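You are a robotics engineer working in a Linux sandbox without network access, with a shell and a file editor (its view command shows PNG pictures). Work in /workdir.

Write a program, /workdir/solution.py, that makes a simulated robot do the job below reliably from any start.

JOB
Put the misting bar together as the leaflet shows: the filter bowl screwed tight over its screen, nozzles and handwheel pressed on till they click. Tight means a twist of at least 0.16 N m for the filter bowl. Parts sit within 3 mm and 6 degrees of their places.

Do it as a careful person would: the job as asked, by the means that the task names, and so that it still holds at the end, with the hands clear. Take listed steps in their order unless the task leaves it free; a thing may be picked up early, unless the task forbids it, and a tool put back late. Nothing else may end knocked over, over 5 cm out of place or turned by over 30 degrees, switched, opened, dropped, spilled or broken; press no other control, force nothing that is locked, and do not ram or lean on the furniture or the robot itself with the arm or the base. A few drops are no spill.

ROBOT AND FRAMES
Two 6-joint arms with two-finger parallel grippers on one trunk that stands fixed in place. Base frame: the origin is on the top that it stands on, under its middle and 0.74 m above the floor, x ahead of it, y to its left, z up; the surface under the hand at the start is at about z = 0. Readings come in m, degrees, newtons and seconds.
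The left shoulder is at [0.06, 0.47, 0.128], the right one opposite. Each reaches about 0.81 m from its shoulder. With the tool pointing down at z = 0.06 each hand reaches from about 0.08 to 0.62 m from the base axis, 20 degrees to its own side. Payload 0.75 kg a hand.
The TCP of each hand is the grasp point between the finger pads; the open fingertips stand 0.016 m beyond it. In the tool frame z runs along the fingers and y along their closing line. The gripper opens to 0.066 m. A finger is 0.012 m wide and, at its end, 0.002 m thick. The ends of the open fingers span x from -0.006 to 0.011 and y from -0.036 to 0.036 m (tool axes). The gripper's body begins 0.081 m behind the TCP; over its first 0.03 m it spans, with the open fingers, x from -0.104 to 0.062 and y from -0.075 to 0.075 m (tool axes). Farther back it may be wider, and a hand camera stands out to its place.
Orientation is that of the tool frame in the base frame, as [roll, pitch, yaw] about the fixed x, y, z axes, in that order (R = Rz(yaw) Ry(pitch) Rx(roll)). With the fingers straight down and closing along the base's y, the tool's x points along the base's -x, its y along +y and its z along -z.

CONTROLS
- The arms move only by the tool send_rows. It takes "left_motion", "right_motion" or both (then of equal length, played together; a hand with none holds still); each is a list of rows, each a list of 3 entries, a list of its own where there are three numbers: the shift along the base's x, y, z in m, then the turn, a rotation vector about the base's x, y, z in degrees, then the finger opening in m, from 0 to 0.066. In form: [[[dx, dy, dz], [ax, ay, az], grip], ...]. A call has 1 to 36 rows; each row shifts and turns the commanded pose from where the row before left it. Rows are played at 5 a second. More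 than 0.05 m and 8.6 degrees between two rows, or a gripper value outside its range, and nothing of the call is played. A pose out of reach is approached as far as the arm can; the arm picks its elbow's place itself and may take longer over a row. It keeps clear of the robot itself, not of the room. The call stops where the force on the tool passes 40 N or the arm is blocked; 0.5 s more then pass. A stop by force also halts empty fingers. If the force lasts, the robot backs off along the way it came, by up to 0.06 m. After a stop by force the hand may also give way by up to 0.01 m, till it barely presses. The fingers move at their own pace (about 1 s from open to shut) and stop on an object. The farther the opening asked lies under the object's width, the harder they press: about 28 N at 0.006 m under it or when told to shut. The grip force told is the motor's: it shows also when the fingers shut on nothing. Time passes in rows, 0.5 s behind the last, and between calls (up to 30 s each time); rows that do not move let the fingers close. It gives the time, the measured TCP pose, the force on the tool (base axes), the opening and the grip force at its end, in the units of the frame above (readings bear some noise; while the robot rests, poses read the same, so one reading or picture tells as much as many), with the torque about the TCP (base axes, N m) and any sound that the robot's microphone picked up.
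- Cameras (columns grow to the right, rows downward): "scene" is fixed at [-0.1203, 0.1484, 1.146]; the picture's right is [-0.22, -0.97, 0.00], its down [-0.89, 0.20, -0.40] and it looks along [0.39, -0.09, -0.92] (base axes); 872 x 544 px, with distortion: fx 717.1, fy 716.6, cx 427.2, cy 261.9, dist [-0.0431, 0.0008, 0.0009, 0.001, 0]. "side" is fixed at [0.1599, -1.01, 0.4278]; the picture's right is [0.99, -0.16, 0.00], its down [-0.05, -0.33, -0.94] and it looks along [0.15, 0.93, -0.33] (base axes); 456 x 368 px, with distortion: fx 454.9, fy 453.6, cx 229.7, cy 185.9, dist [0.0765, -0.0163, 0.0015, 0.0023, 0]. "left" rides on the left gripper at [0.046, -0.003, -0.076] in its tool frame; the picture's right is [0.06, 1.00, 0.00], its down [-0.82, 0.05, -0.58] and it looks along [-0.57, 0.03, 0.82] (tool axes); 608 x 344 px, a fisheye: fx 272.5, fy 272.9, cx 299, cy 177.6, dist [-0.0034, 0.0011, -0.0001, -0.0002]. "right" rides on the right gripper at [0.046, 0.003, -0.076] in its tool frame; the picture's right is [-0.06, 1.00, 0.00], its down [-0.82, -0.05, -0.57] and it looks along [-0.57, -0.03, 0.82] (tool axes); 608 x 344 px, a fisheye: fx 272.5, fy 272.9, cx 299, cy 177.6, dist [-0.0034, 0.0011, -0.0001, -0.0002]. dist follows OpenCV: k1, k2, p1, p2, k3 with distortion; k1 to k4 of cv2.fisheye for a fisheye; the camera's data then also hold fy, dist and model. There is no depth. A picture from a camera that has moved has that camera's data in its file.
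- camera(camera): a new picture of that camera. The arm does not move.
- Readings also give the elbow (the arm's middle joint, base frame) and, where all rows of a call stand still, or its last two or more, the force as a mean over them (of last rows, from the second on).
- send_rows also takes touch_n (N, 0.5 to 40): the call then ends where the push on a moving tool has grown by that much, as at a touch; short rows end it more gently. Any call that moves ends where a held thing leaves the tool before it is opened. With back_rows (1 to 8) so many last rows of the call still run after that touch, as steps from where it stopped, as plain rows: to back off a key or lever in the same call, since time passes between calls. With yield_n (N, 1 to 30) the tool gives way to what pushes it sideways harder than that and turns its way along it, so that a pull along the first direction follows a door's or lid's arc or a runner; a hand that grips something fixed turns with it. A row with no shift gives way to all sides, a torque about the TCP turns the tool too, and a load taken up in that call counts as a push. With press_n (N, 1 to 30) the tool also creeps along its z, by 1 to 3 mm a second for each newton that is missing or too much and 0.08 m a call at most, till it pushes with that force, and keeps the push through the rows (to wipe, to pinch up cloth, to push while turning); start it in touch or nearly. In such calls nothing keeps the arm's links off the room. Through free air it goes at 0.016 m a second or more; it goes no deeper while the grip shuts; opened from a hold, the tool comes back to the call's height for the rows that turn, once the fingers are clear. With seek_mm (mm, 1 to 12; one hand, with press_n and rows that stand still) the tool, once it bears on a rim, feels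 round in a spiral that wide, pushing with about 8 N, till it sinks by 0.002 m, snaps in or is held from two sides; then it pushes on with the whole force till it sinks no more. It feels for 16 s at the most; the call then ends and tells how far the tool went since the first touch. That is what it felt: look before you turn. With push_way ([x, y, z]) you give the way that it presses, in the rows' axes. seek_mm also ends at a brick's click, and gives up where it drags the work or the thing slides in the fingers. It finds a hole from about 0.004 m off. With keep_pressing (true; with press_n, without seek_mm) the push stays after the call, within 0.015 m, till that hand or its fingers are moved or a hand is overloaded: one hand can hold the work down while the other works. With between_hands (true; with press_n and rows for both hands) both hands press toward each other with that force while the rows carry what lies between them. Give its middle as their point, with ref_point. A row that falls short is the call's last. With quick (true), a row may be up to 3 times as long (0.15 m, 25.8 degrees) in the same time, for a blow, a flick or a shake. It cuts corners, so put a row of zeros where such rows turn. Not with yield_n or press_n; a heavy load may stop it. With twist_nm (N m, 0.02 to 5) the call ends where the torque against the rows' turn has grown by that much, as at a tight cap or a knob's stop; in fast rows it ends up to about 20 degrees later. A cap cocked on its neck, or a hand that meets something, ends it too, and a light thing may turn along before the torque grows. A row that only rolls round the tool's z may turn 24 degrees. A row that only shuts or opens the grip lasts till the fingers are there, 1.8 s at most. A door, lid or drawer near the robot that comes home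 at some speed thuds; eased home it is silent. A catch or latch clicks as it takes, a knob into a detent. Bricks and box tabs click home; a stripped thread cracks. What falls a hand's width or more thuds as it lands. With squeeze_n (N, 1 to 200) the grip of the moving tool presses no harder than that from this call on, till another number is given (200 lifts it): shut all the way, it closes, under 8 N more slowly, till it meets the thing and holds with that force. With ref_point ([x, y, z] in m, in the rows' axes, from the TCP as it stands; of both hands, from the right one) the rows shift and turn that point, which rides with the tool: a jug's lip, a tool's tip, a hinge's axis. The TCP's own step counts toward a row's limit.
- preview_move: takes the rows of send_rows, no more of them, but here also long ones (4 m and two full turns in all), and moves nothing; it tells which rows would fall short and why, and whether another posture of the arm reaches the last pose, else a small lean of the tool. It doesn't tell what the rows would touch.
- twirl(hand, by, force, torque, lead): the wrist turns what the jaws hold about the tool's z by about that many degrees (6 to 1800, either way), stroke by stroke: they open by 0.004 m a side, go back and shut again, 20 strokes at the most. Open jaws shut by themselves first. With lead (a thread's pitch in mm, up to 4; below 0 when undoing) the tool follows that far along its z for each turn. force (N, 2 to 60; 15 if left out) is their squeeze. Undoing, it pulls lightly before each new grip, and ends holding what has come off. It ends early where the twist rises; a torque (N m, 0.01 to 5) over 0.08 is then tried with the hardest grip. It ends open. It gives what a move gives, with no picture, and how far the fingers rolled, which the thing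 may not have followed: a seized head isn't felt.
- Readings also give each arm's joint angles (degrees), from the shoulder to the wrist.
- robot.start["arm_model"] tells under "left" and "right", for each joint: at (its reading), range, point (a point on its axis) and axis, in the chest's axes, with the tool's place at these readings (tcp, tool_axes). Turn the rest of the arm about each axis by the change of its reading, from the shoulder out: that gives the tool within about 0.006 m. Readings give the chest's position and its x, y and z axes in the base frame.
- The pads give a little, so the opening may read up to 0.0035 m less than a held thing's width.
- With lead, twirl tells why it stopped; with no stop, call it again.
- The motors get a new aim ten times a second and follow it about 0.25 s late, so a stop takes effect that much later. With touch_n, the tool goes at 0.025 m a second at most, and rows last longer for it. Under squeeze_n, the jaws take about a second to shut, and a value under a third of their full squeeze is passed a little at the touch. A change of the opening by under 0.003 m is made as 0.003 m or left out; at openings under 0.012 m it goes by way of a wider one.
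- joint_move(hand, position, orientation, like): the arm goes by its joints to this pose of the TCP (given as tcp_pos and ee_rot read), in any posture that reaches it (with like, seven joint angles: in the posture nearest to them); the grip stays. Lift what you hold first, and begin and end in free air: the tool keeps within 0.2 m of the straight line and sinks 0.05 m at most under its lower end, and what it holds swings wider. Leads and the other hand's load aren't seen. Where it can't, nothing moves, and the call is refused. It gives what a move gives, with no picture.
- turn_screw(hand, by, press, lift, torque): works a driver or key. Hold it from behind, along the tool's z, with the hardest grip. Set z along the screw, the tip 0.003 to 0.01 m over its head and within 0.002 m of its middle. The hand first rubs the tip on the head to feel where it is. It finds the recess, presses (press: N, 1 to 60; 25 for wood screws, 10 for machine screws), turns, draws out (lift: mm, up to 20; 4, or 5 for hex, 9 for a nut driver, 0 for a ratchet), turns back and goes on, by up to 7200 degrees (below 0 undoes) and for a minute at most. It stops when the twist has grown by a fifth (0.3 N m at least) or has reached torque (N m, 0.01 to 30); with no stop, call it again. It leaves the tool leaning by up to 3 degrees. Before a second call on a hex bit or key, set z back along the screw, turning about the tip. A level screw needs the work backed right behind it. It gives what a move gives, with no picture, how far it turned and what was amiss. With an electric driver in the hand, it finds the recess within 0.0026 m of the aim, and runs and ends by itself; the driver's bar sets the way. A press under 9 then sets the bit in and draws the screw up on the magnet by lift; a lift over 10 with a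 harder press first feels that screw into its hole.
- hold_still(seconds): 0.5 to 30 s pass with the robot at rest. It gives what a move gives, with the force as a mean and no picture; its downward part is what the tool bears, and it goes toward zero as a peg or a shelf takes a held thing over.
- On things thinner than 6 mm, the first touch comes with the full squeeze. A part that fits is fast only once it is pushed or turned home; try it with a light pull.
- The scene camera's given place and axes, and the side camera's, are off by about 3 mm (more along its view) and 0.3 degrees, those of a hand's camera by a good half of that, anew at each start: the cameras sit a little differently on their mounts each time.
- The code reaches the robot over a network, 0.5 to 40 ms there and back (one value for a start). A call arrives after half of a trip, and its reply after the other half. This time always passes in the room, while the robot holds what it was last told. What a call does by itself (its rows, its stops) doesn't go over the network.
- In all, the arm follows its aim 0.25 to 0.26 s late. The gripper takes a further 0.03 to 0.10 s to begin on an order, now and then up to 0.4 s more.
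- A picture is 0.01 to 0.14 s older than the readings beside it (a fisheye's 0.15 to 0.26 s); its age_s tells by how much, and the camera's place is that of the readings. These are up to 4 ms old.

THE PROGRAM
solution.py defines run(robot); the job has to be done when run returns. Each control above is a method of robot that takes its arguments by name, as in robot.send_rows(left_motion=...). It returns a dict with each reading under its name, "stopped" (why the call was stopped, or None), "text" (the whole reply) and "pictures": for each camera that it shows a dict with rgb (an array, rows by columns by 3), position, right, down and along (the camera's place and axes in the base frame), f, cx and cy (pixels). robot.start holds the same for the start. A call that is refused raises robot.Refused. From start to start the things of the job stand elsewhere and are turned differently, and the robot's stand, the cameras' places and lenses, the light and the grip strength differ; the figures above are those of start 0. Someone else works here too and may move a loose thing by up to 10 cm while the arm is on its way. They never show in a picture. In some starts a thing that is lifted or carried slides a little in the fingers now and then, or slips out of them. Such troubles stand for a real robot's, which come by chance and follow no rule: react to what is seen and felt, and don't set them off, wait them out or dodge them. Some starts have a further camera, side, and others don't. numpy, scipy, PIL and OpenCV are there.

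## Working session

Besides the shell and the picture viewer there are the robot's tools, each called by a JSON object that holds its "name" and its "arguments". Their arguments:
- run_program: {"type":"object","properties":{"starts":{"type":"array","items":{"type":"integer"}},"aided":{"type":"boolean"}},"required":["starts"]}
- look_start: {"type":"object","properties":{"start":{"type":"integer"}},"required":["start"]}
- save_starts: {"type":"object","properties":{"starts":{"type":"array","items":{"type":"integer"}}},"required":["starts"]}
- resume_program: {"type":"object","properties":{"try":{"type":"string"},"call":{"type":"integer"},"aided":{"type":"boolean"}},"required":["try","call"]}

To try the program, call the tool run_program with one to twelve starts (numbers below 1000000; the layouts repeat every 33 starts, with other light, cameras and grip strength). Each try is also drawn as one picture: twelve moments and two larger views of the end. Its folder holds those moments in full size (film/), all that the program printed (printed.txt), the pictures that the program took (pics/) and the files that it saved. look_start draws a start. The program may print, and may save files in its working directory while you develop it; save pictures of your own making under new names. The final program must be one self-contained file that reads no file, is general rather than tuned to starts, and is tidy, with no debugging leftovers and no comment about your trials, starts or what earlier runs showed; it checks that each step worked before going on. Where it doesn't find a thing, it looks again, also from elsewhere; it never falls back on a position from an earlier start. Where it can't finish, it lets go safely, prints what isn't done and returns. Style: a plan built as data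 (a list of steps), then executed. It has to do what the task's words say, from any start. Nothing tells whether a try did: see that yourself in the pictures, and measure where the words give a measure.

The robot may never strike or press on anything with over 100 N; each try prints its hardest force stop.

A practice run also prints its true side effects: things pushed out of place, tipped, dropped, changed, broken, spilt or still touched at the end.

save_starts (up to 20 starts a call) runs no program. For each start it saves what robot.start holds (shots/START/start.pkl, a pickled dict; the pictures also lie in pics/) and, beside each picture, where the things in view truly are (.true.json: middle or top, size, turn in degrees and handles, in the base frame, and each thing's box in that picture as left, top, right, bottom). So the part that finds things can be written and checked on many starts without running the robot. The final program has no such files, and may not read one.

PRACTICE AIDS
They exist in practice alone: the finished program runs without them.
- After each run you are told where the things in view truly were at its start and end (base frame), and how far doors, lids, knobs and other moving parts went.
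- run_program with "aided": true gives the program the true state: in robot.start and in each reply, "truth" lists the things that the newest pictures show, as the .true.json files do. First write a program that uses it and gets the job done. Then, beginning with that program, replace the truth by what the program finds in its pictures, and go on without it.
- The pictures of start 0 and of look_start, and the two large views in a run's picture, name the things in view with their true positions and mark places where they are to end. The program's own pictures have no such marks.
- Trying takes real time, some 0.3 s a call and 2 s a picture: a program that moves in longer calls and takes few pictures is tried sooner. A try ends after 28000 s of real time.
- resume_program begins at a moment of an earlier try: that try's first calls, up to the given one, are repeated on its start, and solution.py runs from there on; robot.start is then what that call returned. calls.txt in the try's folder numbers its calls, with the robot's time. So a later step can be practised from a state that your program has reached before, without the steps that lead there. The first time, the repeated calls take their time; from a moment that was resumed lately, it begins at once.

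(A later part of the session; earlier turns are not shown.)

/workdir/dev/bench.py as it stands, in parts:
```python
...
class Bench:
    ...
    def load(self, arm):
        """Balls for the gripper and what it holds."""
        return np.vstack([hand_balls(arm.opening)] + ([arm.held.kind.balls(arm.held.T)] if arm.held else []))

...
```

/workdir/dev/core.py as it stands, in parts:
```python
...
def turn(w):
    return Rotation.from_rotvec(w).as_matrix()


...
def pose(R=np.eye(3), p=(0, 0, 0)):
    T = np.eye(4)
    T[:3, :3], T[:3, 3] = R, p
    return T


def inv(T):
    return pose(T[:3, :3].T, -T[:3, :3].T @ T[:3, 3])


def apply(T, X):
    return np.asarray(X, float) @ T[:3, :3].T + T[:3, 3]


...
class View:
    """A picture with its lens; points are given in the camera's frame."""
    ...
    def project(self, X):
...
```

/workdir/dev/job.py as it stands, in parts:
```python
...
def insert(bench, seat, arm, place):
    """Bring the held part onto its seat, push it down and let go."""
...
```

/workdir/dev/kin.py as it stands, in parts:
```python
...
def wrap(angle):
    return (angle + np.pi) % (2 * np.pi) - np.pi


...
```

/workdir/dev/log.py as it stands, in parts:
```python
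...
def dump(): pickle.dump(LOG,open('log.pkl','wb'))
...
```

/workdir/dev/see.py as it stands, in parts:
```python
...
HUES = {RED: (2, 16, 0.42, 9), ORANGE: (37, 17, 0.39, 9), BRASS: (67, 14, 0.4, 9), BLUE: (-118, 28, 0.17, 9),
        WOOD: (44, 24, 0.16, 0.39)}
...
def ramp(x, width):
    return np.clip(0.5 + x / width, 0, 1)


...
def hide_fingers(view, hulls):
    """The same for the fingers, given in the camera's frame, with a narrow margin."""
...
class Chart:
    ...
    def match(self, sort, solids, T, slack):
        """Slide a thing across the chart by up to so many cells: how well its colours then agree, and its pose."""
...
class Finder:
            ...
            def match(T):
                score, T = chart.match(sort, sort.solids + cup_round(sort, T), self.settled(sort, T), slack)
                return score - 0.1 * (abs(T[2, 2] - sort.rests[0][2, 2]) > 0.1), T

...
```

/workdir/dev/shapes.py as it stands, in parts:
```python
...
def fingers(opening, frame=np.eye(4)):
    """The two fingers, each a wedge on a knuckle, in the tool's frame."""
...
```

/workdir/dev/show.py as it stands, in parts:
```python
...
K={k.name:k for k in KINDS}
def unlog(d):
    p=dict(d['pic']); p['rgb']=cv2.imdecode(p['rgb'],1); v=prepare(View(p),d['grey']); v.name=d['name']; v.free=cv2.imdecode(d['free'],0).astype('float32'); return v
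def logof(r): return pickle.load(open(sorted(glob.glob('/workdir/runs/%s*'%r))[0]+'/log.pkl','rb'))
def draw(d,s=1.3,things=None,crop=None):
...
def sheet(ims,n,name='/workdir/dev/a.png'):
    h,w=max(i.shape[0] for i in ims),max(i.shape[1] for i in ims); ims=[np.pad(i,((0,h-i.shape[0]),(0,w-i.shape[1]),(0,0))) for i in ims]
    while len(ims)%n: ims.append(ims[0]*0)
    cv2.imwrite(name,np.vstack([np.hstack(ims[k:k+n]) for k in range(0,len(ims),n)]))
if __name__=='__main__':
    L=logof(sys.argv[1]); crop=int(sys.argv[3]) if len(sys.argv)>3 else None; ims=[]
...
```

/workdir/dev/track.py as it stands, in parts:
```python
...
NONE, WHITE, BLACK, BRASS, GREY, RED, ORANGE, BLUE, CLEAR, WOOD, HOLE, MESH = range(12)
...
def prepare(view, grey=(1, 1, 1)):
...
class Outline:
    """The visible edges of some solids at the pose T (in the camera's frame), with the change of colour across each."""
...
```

```bash
cd /workdir/runs && sed -n 221,345p 020_start3/out.txt | cut -c1-230
```

```text
 578 STEP press nozzle 1 on 0 (real 629 s)
 584   stock right #63
 584       nozzle [ 474.7 -447.8    9.9] tilt 91 head -165 sc 0.70
 584   grasp nozzle [ 474.7 -447.8    9.9] tilt 91 head -165 sc 0.70 right 1.55 slant -60 38.0
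 590     pre nozzle [ 475.4 -447.8    9.9] tilt 91 head -166 sc 0.70 0.77 [0.68 0.05 0.06] #64
 597     at grasp miss [-1.21 -0.19 -0.05] F [-2.03  0.26  0.33] open 37.8 0.1
 599     shut miss [-0.13  0.95  0.15] F [-1.9   0.15  0.5 ] open 18.9 33.1
 600   seating right 1.22
 602 TROUBLE stopped in row 4 (right hand): the held thing left the tool; the commanded pose is now the measured one
 602 STEP press nozzle 1 on 1 (real 649 s)
 609     pipe scene 0.73 377 [0.07 0.01 0.01 0.54 0.48 0.16] #65
 609   stock scene #66
 609       nozzle [ 561.4 -263.1    9.9] tilt 90 head 159 sc 0.82
 609       nozzle [ 159.2 -300.7    9.9] tilt 89 head 101 sc 0.69
 609       nozzle [ 510.5 -438.8    9.9] tilt 90 head -149 sc 0.64
 609       nozzle [ 302.6 -431.7    9.3] tilt 86 head 119 sc 0.61
 618   stock right #67
 618       nozzle [ 562.2 -261.6   10.1] tilt 90 head 158 sc 0.90
 618   grasp nozzle [ 562.2 -261.6   10.1] tilt 90 head 158 sc 0.90 right 5.05 slant -60 34.0
 630     pre nozzle [ 562.9 -262.1   10. ] tilt 91 head 158 sc 0.90 0.89 [ 0.71 -0.52 -0.11] #68
 635     at grasp miss [-0.29  2.17  2.89] F [-6.23 -2.06  5.86] open 34.0 0.4
 636     shut miss [0.31 1.18 0.7 ] F [-3.09 -1.44  2.88] open 19.1 33.4
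 638   seating right 1.46
 640 TROUBLE stopped in row 5 (right hand): the held thing left the tool; the commanded pose is now the measured one
 640 STEP press nozzle 1 on 2 (real 682 s)
 647     pipe scene 0.72 377 [0.05 0.02 0.01 0.28 0.29 0.06] #69
 647   stock scene #70
 647       nozzle [ 571.5 -256.7    9.9] tilt 90 head 157 sc 0.84
 647       nozzle [ 159.1 -300.4    9.9] tilt 89 head 101 sc 0.68
 647       nozzle [ 510.4 -439.     9.9] tilt 90 head -152 sc 0.63
 647       nozzle [ 302.4 -431.5    9.3] tilt 86 head 119 sc 0.60
 659   stock right #71
 659       nozzle [ 572.3 -255.4   10.4] tilt 89 head 157 sc 0.90
 659   grasp nozzle [ 572.3 -255.4   10.4] tilt 89 head 157 sc 0.90 right 5.12 slant -45 34.0
 673     pre nozzle [ 572.9 -256.6   10.7] tilt 90 head 157 sc 0.90 0.96 [ 0.6  -1.22  0.29] #72
 680     at grasp miss [-0.03  2.35  3.02] F [-6.16 -1.69  6.49] open 33.4 0.0
 681     shut miss [0.22 2.18 1.52] F [-4.46 -1.13  4.2 ] open 18.7 33.6
 683   seating right 1.12
 696     held [(0.58, 41, [-0.0, 0.2, -0.0, -0.8, 0.0, -0.7]), (0.51, 40, [0.5, 9.8, 1.4, 3.1, -0.5, 0.8])] #73
 696     pipe right 0.49 119 [-0.09  0.16  0.03 -0.51 -0.32  0.73] #74
 700     lined up miss [-0.39  0.02 -0.15] F [0.4  0.72 0.51] open 18.7 33.2
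 701       push 0 h 9.49 side [-0.42  0.63] [0.9 0.3 3.6] open 18.7
 702       push 0 h 8.77 side [-1.11  1.1 ] [2.2 1.1 4.4] open 18.7
 703       push 7.0 h 8.36 side [-0.67  1.49] [0.3 1.4 9.3] open 18.7
 705       push 14.0 h 6.44 side [-0.12  0.69] [ 1.3  0.6 10.8] open 18.7
 706     heard: snap
 706       push 21.0 h 1.19 side [-0.13  0.85] [ 0.3  0.2 15.9] open 18.7
 713     pipe right 0.61 443 [ 0.02 -0.    0.06 -0.12  0.04  0.1 ] #75
 713     seat nozzle 1 0.62 [ 0.02 -0.06 -0.   -0.17  0.19  1.67] #76
 713 STEP press nozzle 2 on 0 (real 771 s)
 721   stock right #77
 721       nozzle [ 159.9 -300.4    9.5] tilt 91 head 98 sc 0.84
 721   grasp nozzle [ 159.9 -300.4    9.5] tilt 91 head 98 sc 0.84 right 1.68 slant -60 38.0
 731     pre nozzle [ 159.8 -300.2    9.8] tilt 89 head 98 sc 0.84 0.92 [-0.18  0.15  0.37] #78
 736     at grasp miss [0.14 0.52 0.02] F [0.21 0.71 0.89] open 37.6 0.1
 737     shut miss [0.02 0.52 0.  ] F [-0.25  0.6   0.79] open 19.1 33.2
 739   seating right 1.2
 750     held [(0.67, 47, [0.0, 0.0, 0.1, 0.3, -0.0, -0.0]), (0.67, 47, [0.0, 0.0, 0.1, 0.3, -0.0, -0.1])] #79
 750     pipe right 0.39 170 [ 0.07  0.07  0.12  0.01 -0.16 -0.  ] #80
 750     pipe right 0.39 171 [ 0.06  0.07  0.19  0.   -0.2   0.01] #81
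 750 TROUBLE the pipe is not where it was
 750 STEP press nozzle 2 on 1 (real 806 s)
 757     pipe scene 0.71 371 [ 0.05  0.   -0.08  0.19  0.34  0.1 ] #82
 757   stock scene #83
 757       nozzle [ 510.7 -439.3    9.9] tilt 90 head -147 sc 0.62
 757       nozzle [ 302.6 -431.     9.9] tilt 86 head 119 sc 0.60
 757   seating right 1.23
 766     held [(0.54, 58, [-0.0, 0.1, -0.0, -0.0, 0.0, -0.1]), (0.53, 58, [-0.0, 0.1, -0.0, -0.0, 0.0, -0.1])] #84
 766     pipe right 0.45 199 [ 0.08  0.04  0.07 -0.09 -0.18  0.12] #85
 767     lined up miss [ 0.58 -0.47 -0.29] F [0.16 0.42 1.02] open 18.7 32.9
 769       push 0 h 8.59 side [ 0.49 -0.09] [-0.1 -0.2  1.6] open 18.7
 770       push 0 h 8.31 side [0.19 0.16] [ 1.  -0.3  2. ] open 18.7
 771       push 7.0 h 6.9 side [0.16 0.13] [-0.2 -1.1  7.1] open 18.7
 772       push 14.0 h 5.92 side [0.15 0.31] [ 0.4 -0.7 10.2] open 18.7
 774     heard: snap
 774       push 21.0 h 0.8 side [0.5  0.79] [-0.2 -1.3 16.9] open 18.7
 780     pipe right 0.59 532 [ 0.01  0.02  0.02 -0.43 -0.01  0.24] #86
 780     seat nozzle 2 0.55 [ 0.06  0.42 -0.   -0.6   0.49  0.81] #87
 780 STEP press nozzle 3 on 0 (real 857 s)
 786   stock right #88
 786       nozzle [ 510.6 -438.5   10. ] tilt 92 head -152 sc 0.73
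 786   grasp nozzle [ 510.6 -438.5   10. ] tilt 92 head -152 sc 0.73 right 2.55 slant -90 38.0
 790     pre nozzle [ 510.9 -438.    10.5] tilt 91 head -152 sc 0.73 0.75 [0.28 0.45 0.45] #89
 795     at grasp miss [ 0.3  -0.52 -0.31] F [0.47 0.15 0.81] open 37.8 0.0
 796     shut miss [ 0.13 -0.63 -1.12] F [ 0.43 -0.23  0.95] open 18.7 33.1
 798   seating right 1.72
 809     held [(0.38, 39, [-0.0, 0.4, -0.6, -0.6, -0.2, -0.6]), (0.51, 38, [-0.1, -10.5, -1.7, -5.4, -0.1, 4.8])] #90
 809     pipe right 0.46 166 [-0.    0.03  0.05 -0.18 -0.47 -0.6 ] #91
 811     held [(0.58, 41, [0.0, 2.5, 0.4, -0.2, -0.2, 0.5]), (0.6, 45, [0.4, -4.3, 0.1, 1.5, -0.6, -3.9])] #92
 811     pipe right 0.52 129 [ 0.03  0.03  0.07  0.07 -0.42 -0.6 ] #93
 814     lined up miss [ 0.48 -0.02 -0.71] F [-1.24 -1.02  0.97] open 18.7 33.3
 816       push 0 h 8.37 side [ 0.31 -0.08] [-1.   0.   0.2] open 18.7
 817       push 0 h 5.36 side [ 0.06 -0.05] [-0.9 -0.9 -0.7] open 18.7
 818       push 0 h 4.66 side [0.17 0.08] [-1.7 -1.5  3.8] open 18.7
 819       push 7.0 h 4.6 side [0.66 0.58] [-1.  -1.9  9.8] open 18.7
 820       push 14.0 h 3.42 side [1.63 1.15] [-1.1 -1.9 13.3] open 18.7
 822       push 21.0 h -1.69 side [3.06 1.33] [-0.2 -2.6 16.5] open 18.9
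 823       push 21.0 h -7.72 side [2.8  1.21] [-2.6 -1.  18.7] open 18.7
 824       push 21.0 h -7.82 side [2.81 1.22] [-6.1 -5.2 26.3] open 18.7
 829     pipe right 0.48 216 [-0.05  0.    0.03 -0.35 -0.12  0.02] #94
 829     seat nozzle 3 0.24 [ 1.15  0.27 -0.    1.13 -0.56 -2.39] #95
 843     pipe right 0.53 313 [ 0.11 -0.08  0.05  1.12  1.06 -0.6 ] #96
 843     seat nozzle 3 0.11 [-0.96  0.11 -0.    0.1   0.61  2.5 ] #97
 847     pipe right 0.54 398 [ 0.1   0.06 -0.06 -0.1   0.39  0.2 ] #98
 847     seat nozzle 3 0.07 [-0.25 -0.16  0.   -0.21  0.3   1.86] #99
 854     pipe right 0.61 460 [ 0.15  0.14 -0.36 -1.38  1.53  0.67] #100
 854     seat nozzle 3 0.04 [-0.06 -0.09 -0.   -0.25 -0.11  2.04] #101
 854 TROUBLE nozzle 3 is not on its seat
 854 STEP press nozzle 3 on 1 (real 948 s)
 860     pipe scene 0.59 364 [ 0.01 -0.02  0.08  0.54 -0.24  0.27] #102
 860   stock scene #103
 860       nozzle [ 302.2 -430.7    9.7] tilt 86 head 119 sc 0.61
 867     pipe right 0.58 322 [ 0.01 -0.04  0.14  0.78 -0.09 -0.19] #104
 867     seat nozzle 3 0.11 [-0.76  0.03  0.    0.02  0.49  3.07] #105
 872     pipe right 0.55 383 [ 0.05  0.03  0.15 -0.4   0.03 -0.02] #106
 872     seat nozzle 3 0.17 [-0.88 -0.41  0.   -1.69  2.23  1.73] #107
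 879     pipe right 0.65 440 [ 0.04 -0.05 -0.06  0.3  -0.13 -0.22] #108
 879     seat nozzle 3 0.04 [-0.09  0.02  0.    0.16  0.09  0.89] #109
 885   stock right #110
 885       nozzle [ 302.9 -429.5   11.4] tilt 78 head 120 sc 0.71
 885   grasp nozzle [ 302.9 -429.5   11.4] tilt 78 head 120 sc 0.71 right 4.09 slant -30 34.0
 895     pre nozzle [ 302.3 -429.2   12.2] tilt 80 head 119 sc 0.71 0.8 [-0.57  0.27  0.77] #111
 900     at grasp miss [0.43 0.87 0.65] F [-0.21  0.95  0.86] open 33.8 0.1
 901     shut miss [-0.23  0.59  0.35] F [0.5  0.6  1.24] open 18.7 33.4
 903   seating right 0.84
```

```bash
cd /workdir/dev && python3 show.py 020_start3 89,90,92,95,97,99,101,105 && ls ../runs/020_start3 && cat ../runs/020_start3/printed.txt | tail -20
```

```text
calls.txt
film
film.png
log.pkl
out.txt
pics
printed.txt
solution.py
602 s press nozzle 1 on: stopped in row 4 (right hand): the held thing left the tool; the commanded pose is now the measured one
640 s press nozzle 1 on: stopped in row 5 (right hand): the held thing left the tool; the commanded pose is now the measured one
750 s press nozzle 2 on: the pipe is not where it was
854 s press nozzle 3 on: nozzle 3 is not on its seat
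964 s press nozzle 3 on: the pipe is not where it was
1044 s press nozzle 3 on: the pipe is not where it was
1063 s press nozzle 3 on: the pipe is not where it was
1085 s press nozzle 3 on: the pipe is not where it was
1147 s press nozzle 3 on: the pipe is not where it was
1162 s press nozzle 3 on: the pipe is not where it was
1177 s press nozzle 3 on: the pipe is not where it was
Stopped: the pipe is not where it was. Not done: press nozzle 3 on; press nozzle 4 on; check the finished bar; draw the hands back.
```

View /workdir/dev/a.png

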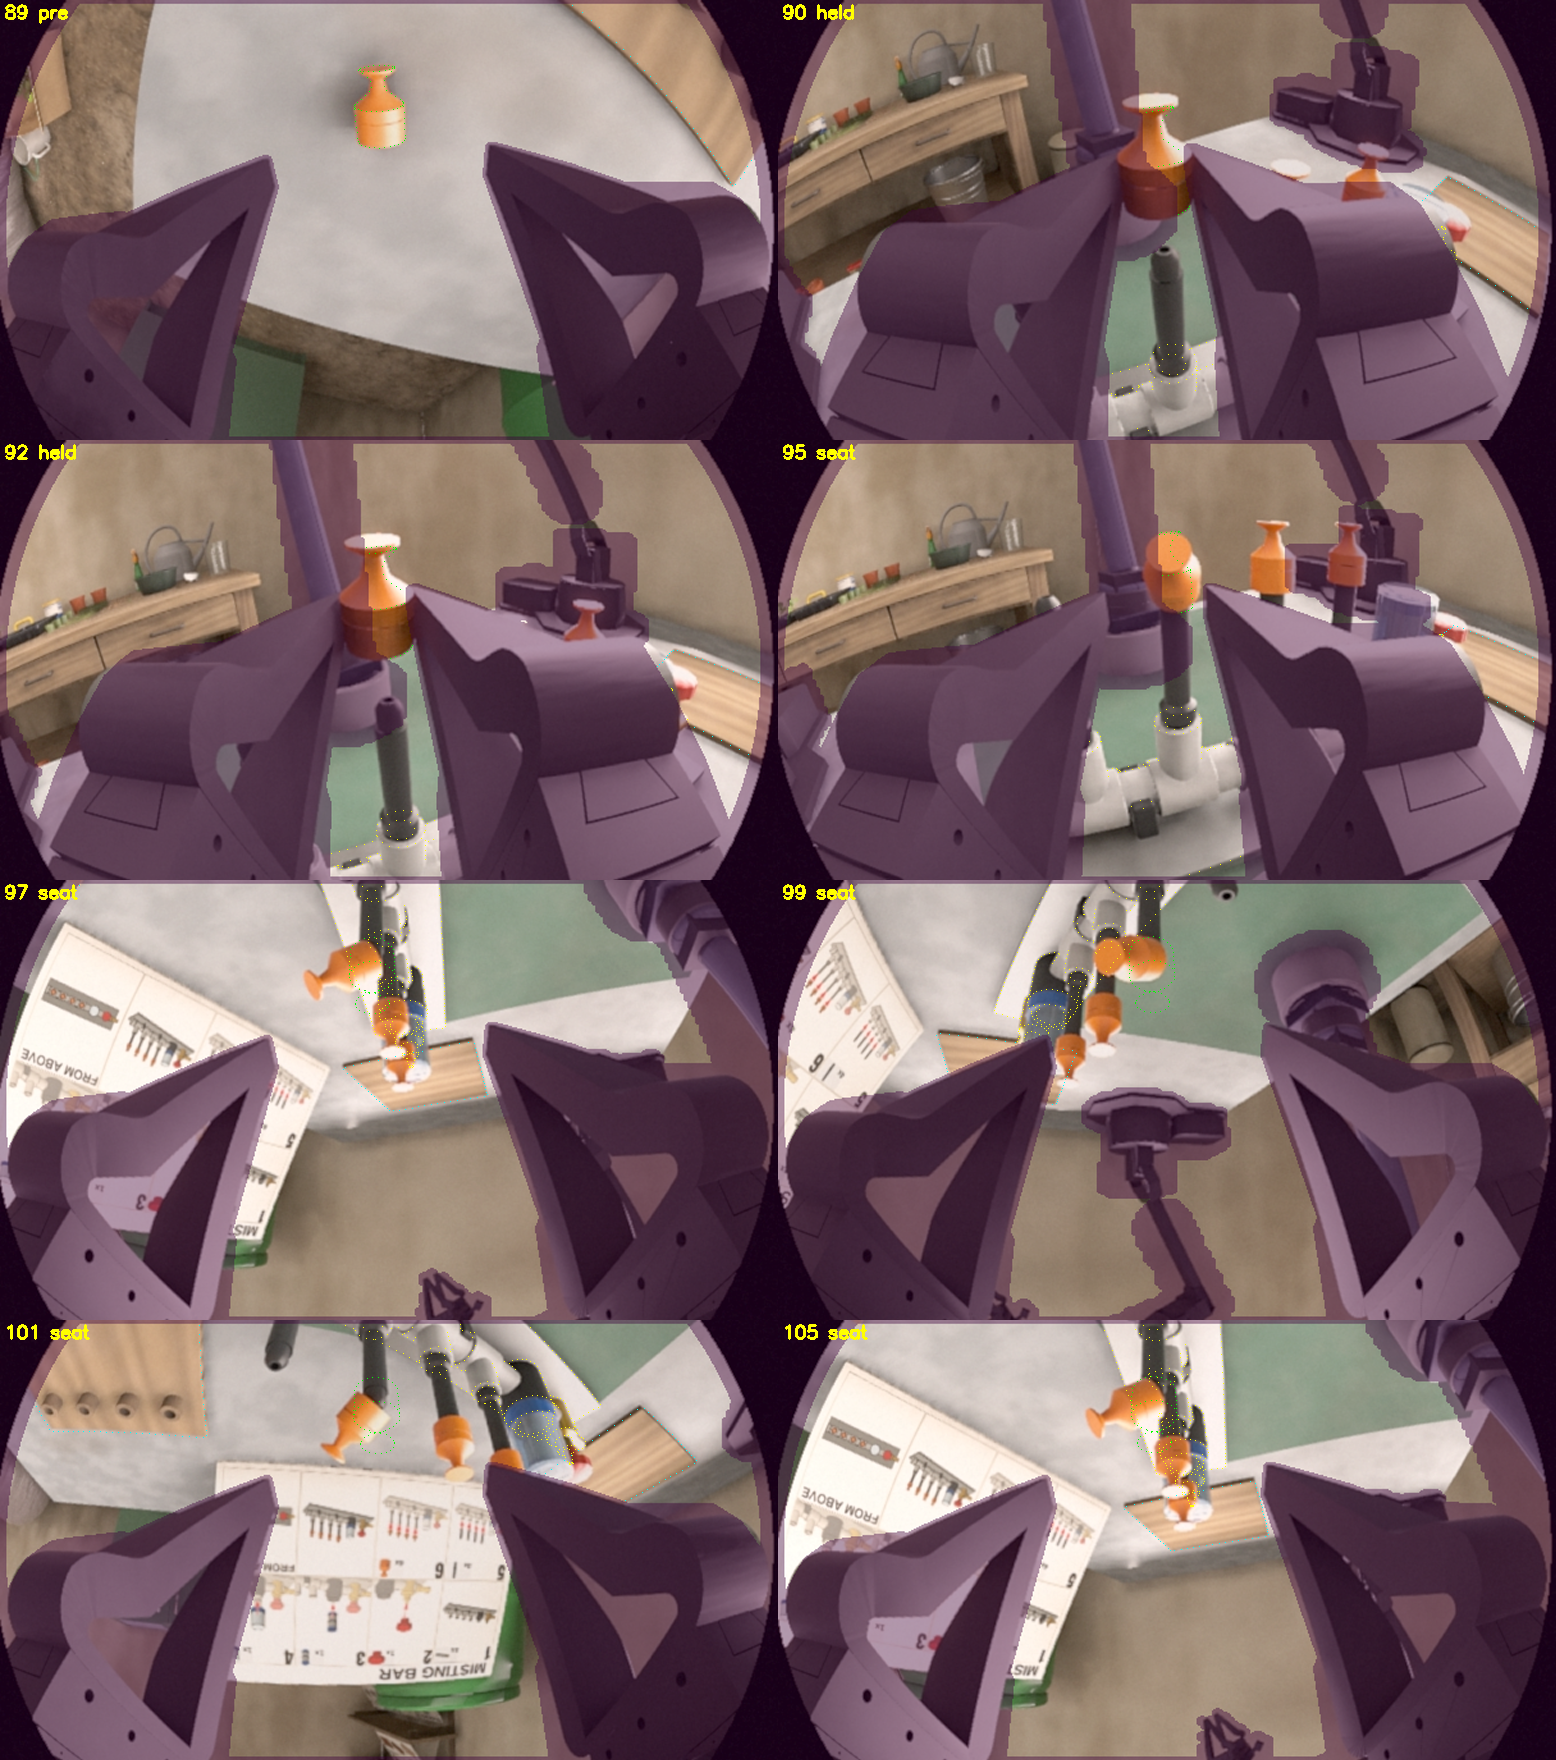

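```bash
cd /workdir/dev && grep -h -E " held " ../runs/020_start*/out.txt | cut -c1-200 | head -70; python3 - <<'E'
from show import *
L=logof('020_start3')
ims=[]
for i,d in enumerate(L):
    if d['tag']=='held':
        v=unlog(d); im=(255*(v.rgb[:,:,::-1]/255.)**.6).astype('uint8')[20:344,200:400]; im=cv2.resize(im,None,fx=1.3,fy=1.3,interpolation=cv2.INTER_CUBIC); cv2.putText(im,str(i),(4,18),0,.6,(0,255,255),2); ims.append(im)
sheet(ims[:18],6)
E
```

```text
 110     held [(0.78, 88, [0.2, -0.5, 0.0, -0.2, -0.1, -2.4]), (0.78, 87, [0.4, -0.5, 0.0, -0.1, -0.0, -2.5])] #16
 143     held [(0.53, 85, [0.0, 0.1, -0.0, 1.4, -0.3, -4.5]), (0.57, 72, [0.0, -12.3, 0.0, -2.6, 0.1, -4.1])] #18
 192     held [(0.65, 82, [-0.1, 0.9, 0.0, -0.2, 0.1, 0.9]), (0.61, 77, [0.4, -10.9, 0.0, -4.4, -0.1, 2.4])] #21
 237     held [(0.48, 163, [0.2, 0.5, -0.0, 0.5, -0.2, -0.7]), (0.57, 123, [0.2, -18.0, -0.1, -15.6, -0.4, -4.0])] #27
 288     held [(0.49, 134, [-0.2, -1.3, -0.0, -1.1, 0.1, -0.6]), (0.49, 135, [-0.2, -1.2, 0.0, -1.0, 0.2, -0.7])] #35
 471     held [(0.48, 55, [-1.0, 0.5, 0.0, -0.2, 0.5, -0.2]), (0.44, 43, [0.5, 2.1, -0.0, 4.1, -0.6, 8.7])] #44
 530     held [(0.47, 58, [0.4, 5.4, 0.0, 7.5, -0.8, 0.2]), (0.48, 56, [-0.1, 2.5, 0.0, 8.0, -0.5, -3.8])] #50
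 549     held [(0.53, 55, [-1.1, -4.6, 0.4, -6.3, 1.0, -0.4]), (0.45, 52, [-1.2, -7.4, 0.6, -5.6, 1.1, -4.0])] #55
 551     held [(0.41, 48, [0.2, -3.5, -0.0, -4.6, -0.2, -0.9]), (0.45, 82, [-0.8, 10.8, 0.2, 5.2, 1.5, 7.5])] #57
 608     held [(0.43, 48, [-1.0, -2.3, -0.0, -3.2, 0.4, -1.0]), (0.5, 83, [-0.8, 17.2, -0.0, 7.5, 0.6, 2.6])] #65
 664     held [(0.38, 65, [-0.3, 7.5, -0.0, 7.3, -0.1, -1.9]), (0.42, 61, [0.1, 3.6, -0.1, 7.9, -0.3, -5.9])] #73
 666     held [(0.59, 47, [0.0, -6.9, -0.0, -9.1, -0.0, -0.2]), (0.43, 90, [1.2, 12.5, -0.0, 8.6, -0.3, 3.5])] #75
 668     held [(0.48, 40, [-0.1, -4.8, -0.0, -5.3, 0.1, -1.3]), (0.45, 84, [-0.0, 18.4, -0.7, 9.2, 1.1, -4.4])] #77
 669     held [(0.44, 46, [0.5, 2.0, -0.0, 0.5, -0.1, -0.9]), (0.61, 76, [0.3, 12.7, -0.4, 8.1, 0.2, -3.0])] #79
 680     held [(0.34, 85, [0.8, 2.1, -0.7, 0.6, -0.2, -2.5]), (0.39, 88, [-1.0, 8.5, 0.4, 9.7, 0.8, 1.2])] #81
 685     held [(0.37, 86, [-0.3, 1.2, 0.2, 0.1, 0.2, 0.7]), (0.35, 88, [-0.3, 1.4, 0.1, -0.0, 0.3, 1.0])] #83
 113     held [(0.64, 82, [0.1, 1.3, -0.0, 0.7, -0.2, -1.0]), (0.65, 81, [0.4, 1.9, -0.0, 1.0, -0.3, -1.2])] #16
 164     held [(0.56, 159, [1.0, -0.0, 0.0, -1.7, -1.1, -1.9]), (0.53, 117, [0.3, -19.9, -0.0, -19.1, -0.6, -5.5])] #22
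 176     held [(0.55, 161, [-0.0, 0.4, -0.0, 0.5, 0.1, -0.2]), (0.58, 120, [-0.4, -20.0, 0.1, -17.6, 0.2, -3.7])] #24
 227     held [(0.59, 128, [-0.2, -1.0, -0.0, -0.6, 0.1, -0.6]), (0.6, 128, [-0.3, -1.0, -0.0, -0.6, 0.1, -0.6])] #32
 427     held [(0.49, 59, [-1.0, 1.5, -0.0, -0.1, 0.4, 0.4]), (0.5, 58, [-1.2, 1.9, -0.1, -0.2, 0.5, 1.2])] #41
 485     held [(0.41, 54, [-0.6, 1.1, 0.0, 0.4, 0.1, -0.6]), (0.47, 59, [0.4, 5.3, 0.0, 0.8, -0.2, 3.5])] #47
 537     held [(0.55, 54, [-0.0, 2.4, -0.0, 1.5, -0.1, -1.6]), (0.49, 88, [1.0, 21.3, 0.0, 6.9, -0.6, 10.9])] #53
 586     held [(0.42, 52, [-0.6, 0.2, -0.0, -0.2, 0.2, -1.5]), (0.49, 83, [0.8, 21.7, 0.0, 6.9, -0.3, 7.4])] #59
 644     held [(0.75, 42, [0.0, -0.0, 0.0, 0.1, -0.1, -0.8]), (0.75, 41, [0.0, 1.3, 0.0, 1.1, -0.0, -2.2])] #65
 692     held [(0.6, 84, [-0.0, 0.4, 0.4, -0.2, -0.1, 0.0]), (0.6, 84, [-0.0, 0.4, 0.4, -0.2, -0.1, 0.0])] #71
 752     held [(0.61, 86, [-0.0, -0.5, 0.1, 0.1, 0.0, 0.9]), (0.61, 86, [-0.0, -0.6, 0.1, 0.1, 0.0, 1.0])] #77
 811     held [(0.61, 59, [-0.0, 0.9, -0.0, 0.6, 0.0, -1.7]), (0.61, 59, [-0.0, 1.0, -0.0, 0.8, 0.0, -1.9])] #83
 106     held [(0.55, 85, [0.2, 1.0, 0.0, 1.3, -0.1, -1.2]), (0.53, 85, [0.3, 2.0, 0.0, 1.8, -0.2, -1.6])] #16
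 155     held [(0.55, 164, [0.1, 0.7, -0.0, 0.1, -0.2, -1.4]), (0.56, 120, [0.7, -17.8, -0.0, -16.2, -0.8, -4.2])] #22
 200     held [(0.64, 134, [-0.3, -1.0, -0.0, -0.9, 0.1, 0.0]), (0.65, 134, [-0.4, -1.0, -0.0, -0.9, 0.1, -0.0])] #30
 380     held [(0.47, 49, [-0.2, -0.1, -0.0, -1.0, 0.1, -0.1]), (0.45, 81, [-0.6, 13.6, -0.4, 5.3, -0.2, 11.5])] #39
 449     held [(0.45, 49, [-0.5, -0.1, -0.0, -0.7, 0.3, -0.8]), (0.52, 46, [-0.5, -3.0, 0.0, -1.0, 0.4, -4.5])] #47
 502     held [(0.48, 53, [-0.7, -0.2, -0.0, -1.0, 0.3, -0.5]), (0.52, 81, [-0.6, 21.3, -0.1, 7.3, 0.1, 6.0])] #53
 554     held [(0.44, 51, [-0.1, -0.1, 0.0, -0.6, -0.2, -0.1]), (0.51, 52, [-0.5, 2.3, -0.0, 8.7, 1.0, -4.7])] #59
 602 TROUBLE stopped in row 4 (right hand): the held thing left the tool; the commanded pose is now the measured one
 640 TROUBLE stopped in row 5 (right hand): the held thing left the tool; the commanded pose is now the measured one
 696     held [(0.58, 41, [-0.0, 0.2, -0.0, -0.8, 0.0, -0.7]), (0.51, 40, [0.5, 9.8, 1.4, 3.1, -0.5, 0.8])] #73
 750     held [(0.67, 47, [0.0, 0.0, 0.1, 0.3, -0.0, -0.0]), (0.67, 47, [0.0, 0.0, 0.1, 0.3, -0.0, -0.1])] #79
 766     held [(0.54, 58, [-0.0, 0.1, -0.0, -0.0, 0.0, -0.1]), (0.53, 58, [-0.0, 0.1, -0.0, -0.0, 0.0, -0.1])] #84
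 809     held [(0.38, 39, [-0.0, 0.4, -0.6, -0.6, -0.2, -0.6]), (0.51, 38, [-0.1, -10.5, -1.7, -5.4, -0.1, 4.8])] #90
 811     held [(0.58, 41, [0.0, 2.5, 0.4, -0.2, -0.2, 0.5]), (0.6, 45, [0.4, -4.3, 0.1, 1.5, -0.6, -3.9])] #92
 913     held [(0.5, 26, [0.1, 0.0, 0.3, -0.3, -0.0, 0.6]), (0.54, 48, [0.2, -0.9, 0.4, -1.1, -0.2, 1.4])] #112
 930     held [(0.28, 51, [0.2, -1.1, 0.6, 1.2, 0.3, 0.6]), (0.38, 26, [0.1, 0.1, 0.5, 4.0, 0.3, -13.2])] #114
 932     held [(0.41, 29, [0.1, -0.4, 0.1, -0.1, 0.1, -0.1]), (0.38, 30, [0.0, -0.0, -0.0, -0.1, 0.1, 0.1])] #116
1028     held [(0.0, 0, [-0.0, -0.0, -0.0, 0.0, -0.0, -0.0]), (0.0, 0, [-0.0, -0.0, -0.0, 0.0, -0.0, -0.0])] #132
1044     held [(0.0, 0, [-0.0, -0.0, 0.0, 0.0, -0.0, -0.0]), (0.0, 0, [-0.0, -0.0, 0.0, 0.0, -0.0, -0.0])] #134
1063     held [(0.0, 0, [0.0, 0.0, 0.0, 0.0, -0.0, -0.0]), (0.0, 0, [0.0, 0.0, 0.0, 0.0, -0.0, -0.0])] #139
1085     held [(0.35, 90, [-0.0, -9.2, 0.8, 1.4, -0.1, 1.7]), (0.36, 83, [-0.0, 2.7, 3.3, -1.4, -0.0, 9.8])] #144
1109     held [(0.53, 75, [0.0, 0.8, -0.2, -0.1, -0.0, 0.3]), (0.52, 75, [0.0, 2.1, -0.2, -0.3, -0.1, 1.0])] #149
1147     held [(0.6, 42, [0.1, 2.1, 0.8, 3.0, -0.2, -0.3]), (0.6, 42, [0.1, 2.7, 0.7, 3.7, -0.1, -1.2])] #152
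1162     held [(0.41, 46, [-0.0, 0.0, -0.0, 0.2, 0.0, -0.4]), (0.39, 47, [-0.0, 0.1, -0.1, 0.3, 0.1, -0.5])] #157
1177     held [(0.43, 40, [-0.0, 3.8, -0.1, -0.4, -0.0, -0.3]), (0.42, 41, [-0.2, 26.5, -0.4, 2.2, -0.1, 8.2])] #162
1189     held [(0.78, 44, [-0.1, -0.6, -0.4, -0.4, 0.1, 0.3]), (0.58, 36, [0.1, 18.8, 0.7, 6.5, -0.2, 3.4])] #165
```

View /workdir/dev/a.png

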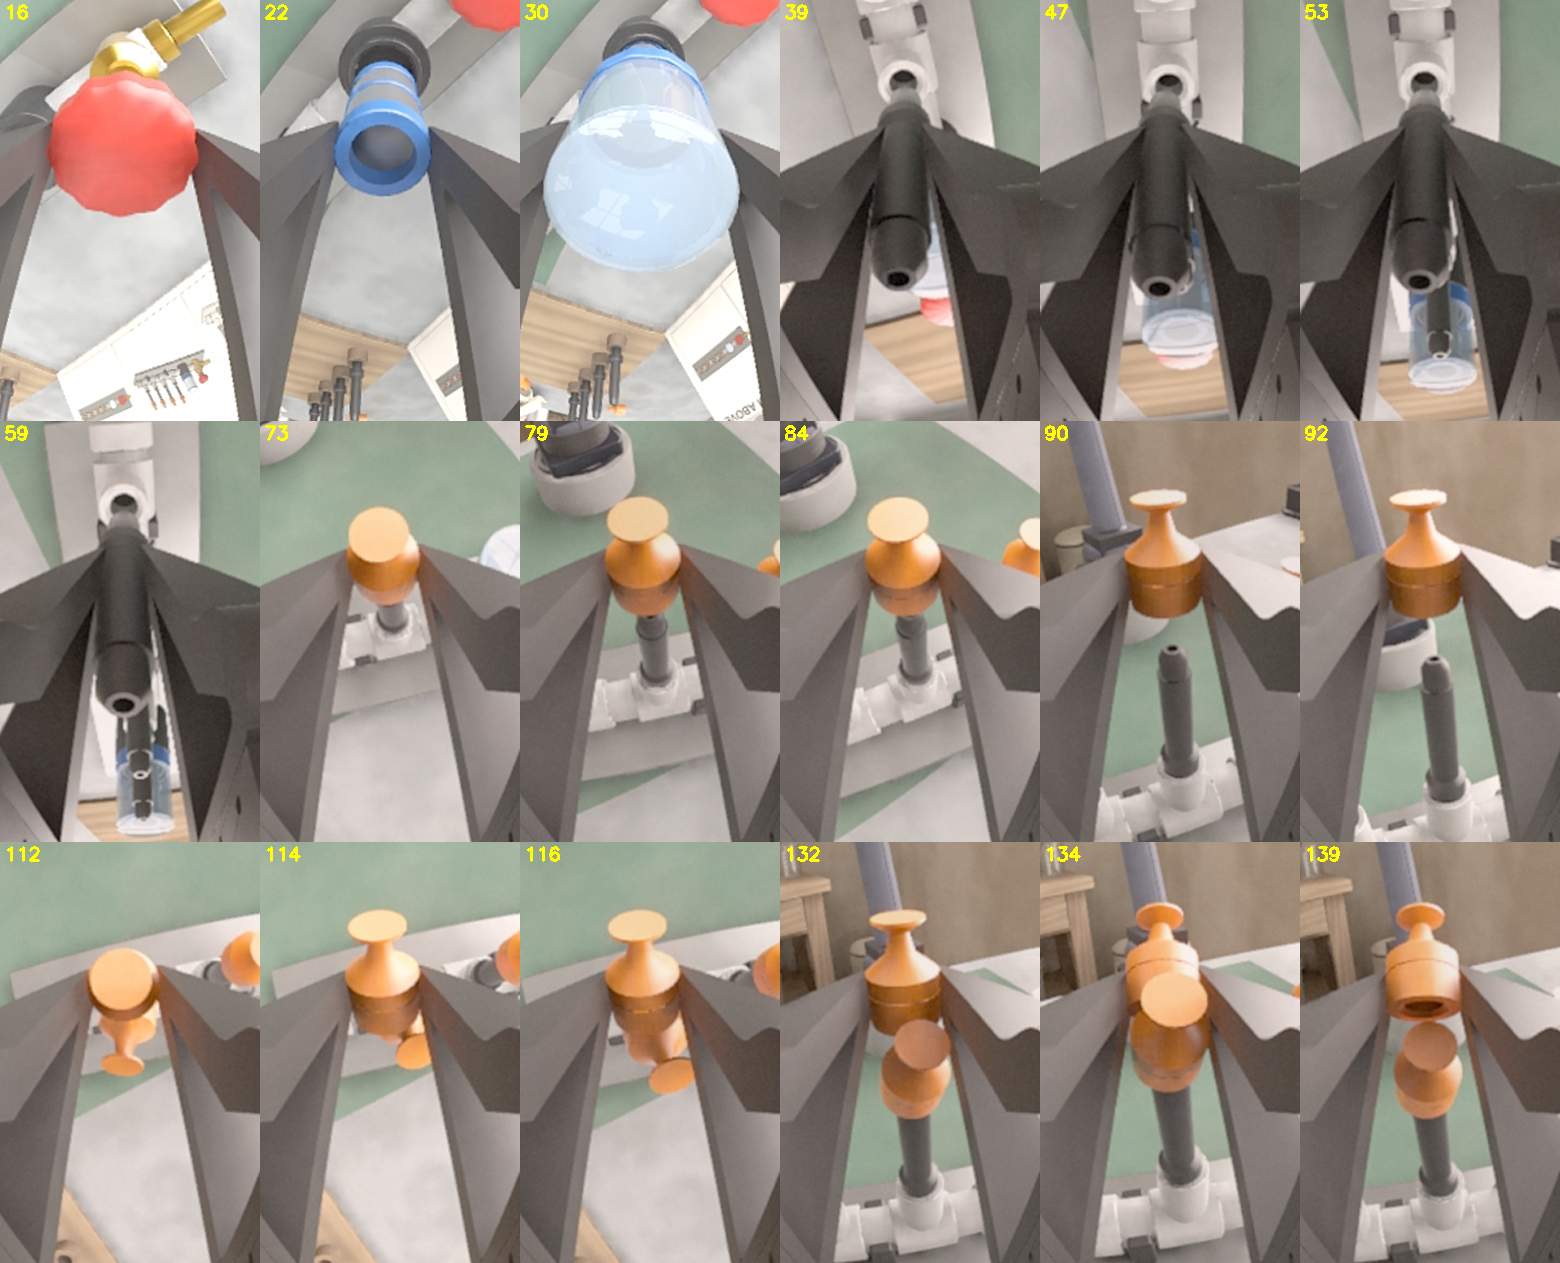

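```bash
cd /workdir/dev && cat > t_held0.py <<'E'
from show import *
import re,ast
D=[]
for r in ('018_start0','020_start19','020_start27','020_start3'):
    L=logof(r); first=True
    for l in open('/workdir/runs/%s/out.txt'%r):
        if ' shut ' in l: first=True
        m=re.match(r'\s*\d+\s+held (\[.*\]) #(\d+)',l)
        if m:
            f=ast.literal_eval(m.group(1)); i=int(m.group(2)); d=L[i]; v=np.array(f[int(f[1][0]>f[0][0]+.1)][2])/np.repeat([57.3,1000],3)
            T=d['mount']@inv(d['cam'])@d['things'][0][1]; P=pose(turn(-v[:3])@T[:3,:3],T[:3,3]-v[3:])
            D.append(dict(run=r,i=i,d=d,kind=d['things'][0][0],prior=P,first=first)); first=False
pickle.dump(D,open('held.pkl','wb')); print(len(D),sum(x['first'] for x in D))
E
grep -c " held " ../runs/018_start0/out.txt; grep " held " ../runs/018_start0/out.txt | head -3; python3 t_held0.py
```

```text
14
  92     held [(np.float64(0.64), 80, [0.0, 0.3, 0.0, -0.6, 0.1, -0.6]), (np.float64(0.65), 79, [0.1, 1.0, 0.0, -0.3, 0.1, -0.8])] #16
 176     held [(np.float64(0.6), 159, [-0.3, -0.4, -0.0, -0.2, 0.3, -1.3]), (np.float64(0.58), 119, [0.4, -18.4, -0.0, -15.8, -0.4, -5.0])] #25
 221     held [(np.float64(0.65), 134, [-0.0, -1.6, -0.0, -0.1, 0.0, -1.0]), (np.float64(0.64), 134, [-0.0, -1.7, -0.0, -0.1, 0.0, -1.3])] #31Traceback (most recent call last):
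  File "/workdir/dev/t_held0.py", line 10, in <module>
    f=ast.literal_eval(m.group(1)); i=int(m.group(2)); d=L[i]; v=np.array(f[int(f[1][0]>f[0][0]+.1)][2])/np.repeat([57.3,1000],3)
    return _convert(node_or_string)
    return list(map(_convert, node.elts))
    return tuple(map(_convert, node.elts))
    return _convert_signed_num(node)
    return _convert_num(node)
    _raise_malformed_node(node)
    ~~~~~~~~~~~~~~~~~~~~~^^^^^^
    raise ValueError(msg + f': {node!r}')
ValueError: malformed node or string on line 1: <ast.Call object at 0x7fe586a54150>
```

```bash
cd /workdir/dev && sed -i 's/ast.literal_eval(m.group(1))/eval(m.group(1))/' t_held0.py && python3 t_held0.py && cat > t_held1.py <<'E'
from show import *
D=[x for x in pickle.load(open('held.pkl','rb')) if x['first']]
def mk(x):
    d=x['d']; p=dict(d['pic']); p['rgb']=cv2.imdecode(p['rgb'],1); v=prepare(View(p),d['grey']); v.name=d['name']
    hide_fingers(v,fingers(d['opening'][v.name],inv(d['mount']))); return v
def like(view,colour):
    light,a,b=np.moveaxis(view.feat,2,0); s=np.hypot(a,b)
    if colour==BLACK: return ramp(view.level-0.45-light,0.4)*ramp(.3-s,.1)
    hue,spread,least,_=HUES[colour]; off=np.degrees(np.abs(wrap(np.arctan2(b,a)-np.radians(hue))))
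    return ramp(spread+12-off,10)*ramp(s-least*(.6 if colour==BLUE else 1),0.15)
if __name__=='__main__':
  ims=[]
  for x in D:
    v=mk(x); k=K[x['kind']]; l=like(v,k.colours[0]); im=np.dstack([l*255]*3); im[v.free==0]=im[v.free==0]*.4+np.array([90,0,90])
    im=im.astype('uint8'); T=inv(x['d']['mount'])@x['prior']; e=Outline(v,k.solids,T,pitch=4,others=fingers(x['d']['opening'][v.name],inv(x['prior'])))
    for u,w in v.project(apply(T,e.P)): cv2.circle(im,(int(round(u)),int(round(w))),0,(0,200,0),-1)
    im=im[30:290,215:385].copy(); cv2.putText(im,x['run'][-3:]+' %d'%x['i'],(4,14),0,.45,(0,255,255),1); ims.append(im)
  sheet(ims,9)
E
python3 t_held1.py
```

```text
66 44
```

View /workdir/dev/a.png

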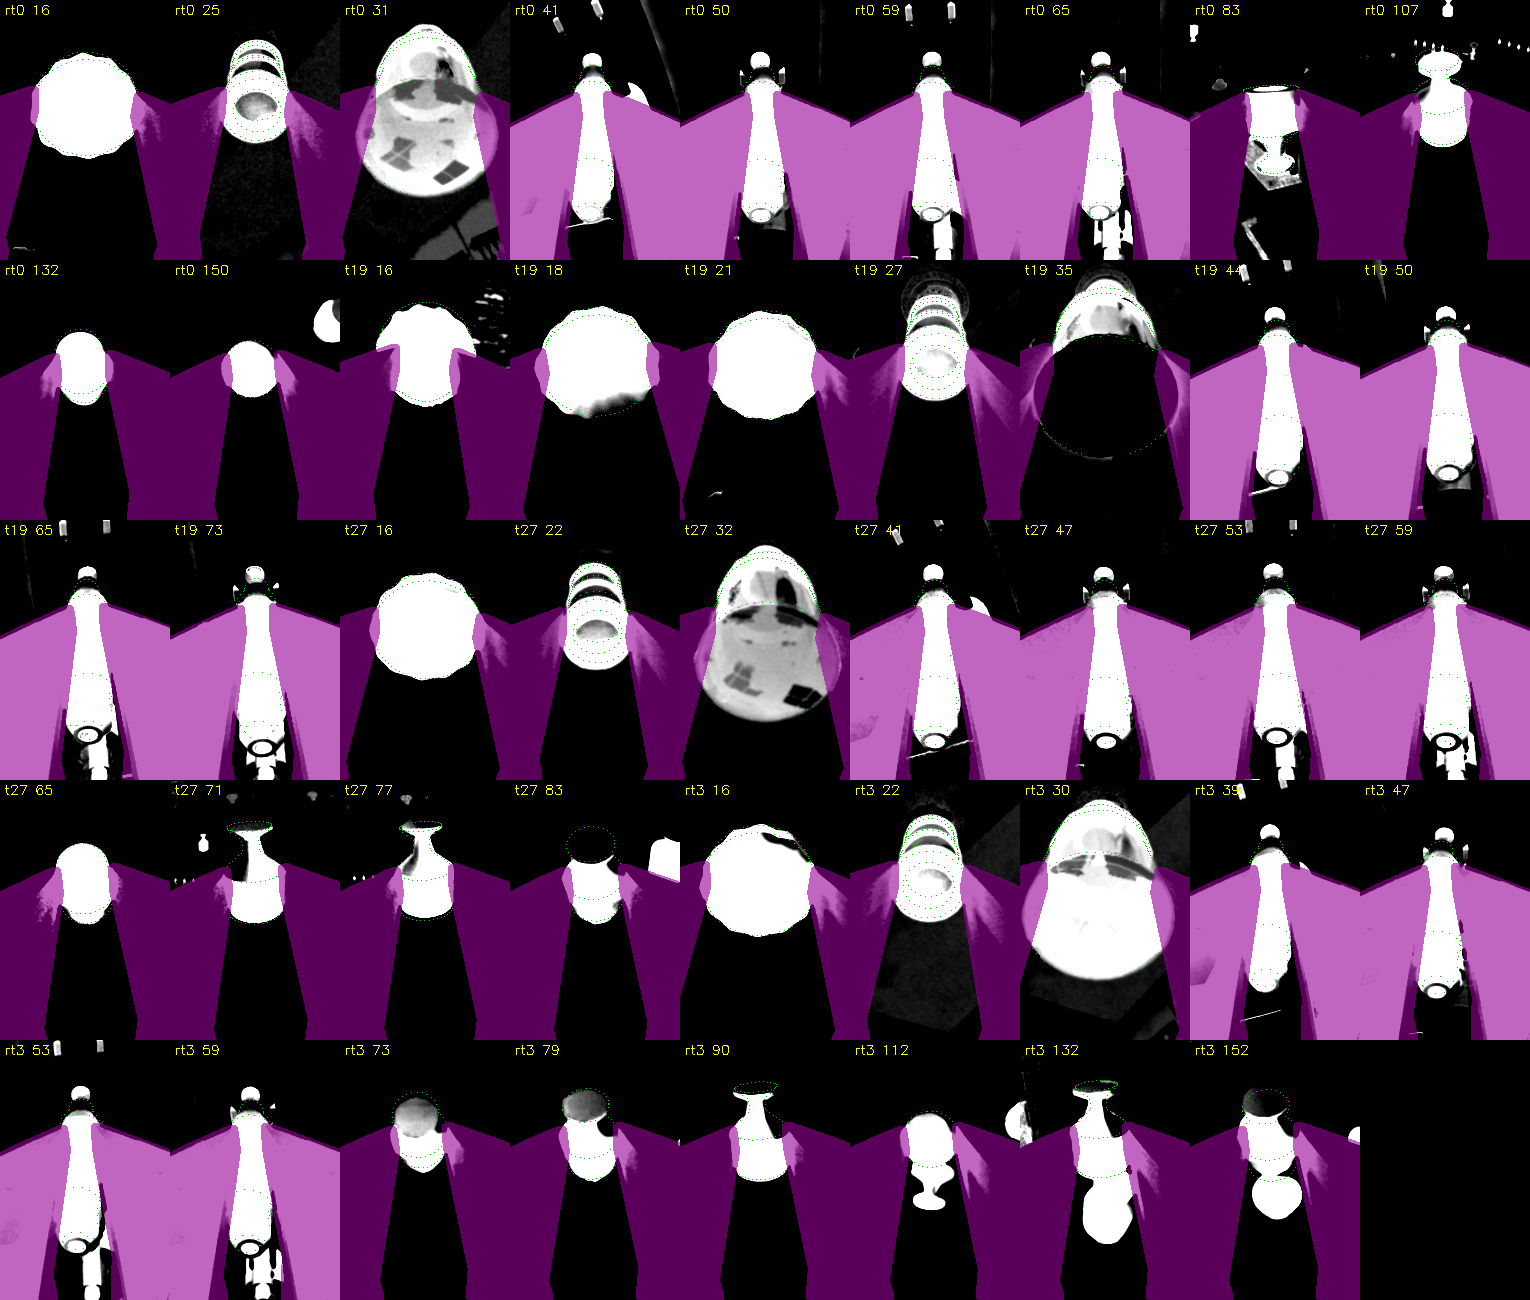

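```bash
cd /workdir/runs/020_start3 && grep -n -B4 -A1 "left the tool" calls.txt | cut -c1-330; head -c 600 calls.txt
```

```text
1 0.1 s camera
2 1.8 s joint_move
3 4.1 s send_rows
4 4.8 s joint_move
5 7.9 s send_rows
6 7.9 s camera
7 20.2 s send_rows
8 20.2 s camera
9 24.4 s send_rows
10 24.4 s camera
11 28.3 s send_rows
12 28.3 s camera
13 33.8 s send_rows
14 33.8 s camera
15 38.5 s send_rows
16 38.5 s camera
17 42.8 s send_rows
18 48.1 s send_rows
19 48.1 s camera
20 52.5 s send_rows
21 52.5 s camera
22 56.1 s send_rows
23 56.1 s camera
24 61.4 s send_rows
25 61.4 s camera
26 65.7 s send_rows
27 65.7 s camera
28 70.1 s send_rows
29 70.1 s camera
30 80.3 s send_rows
31 81.4 s send_rows
32 81.4 s camera
33 84.4 s send_
```

```bash
cd /workdir/runs/020_start3 && awk '$2>594 && $2<610 || $2>633 && $2<643' calls.txt; python3 - <<'E'
import sys; sys.path.insert(0,'/workdir/dev')
from show import *
L=logof('020_start3'); sheet([draw(L[66],.89),draw(L[67],1.28),draw(L[68],1.28),draw(L[72],1.28)],2)
E
```

```text
309 594.2 s send_rows
310 596.1 s send_rows
311 597.6 s send_rows
312 599.0 s send_rows
313 600.9 s send_rows
314 602.2 s send_rows
315 603.5 s send_rows
316 605.2 s send_rows
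317 605.9 s joint_move
318 609.6 s send_rows
319 609.6 s camera
329 634.2 s send_rows
330 635.7 s send_rows
331 636.8 s send_rows
332 638.7 s send_rows
333 640.1 s send_rows
334 642.2 s send_rows
335 642.9 s joint_move
```

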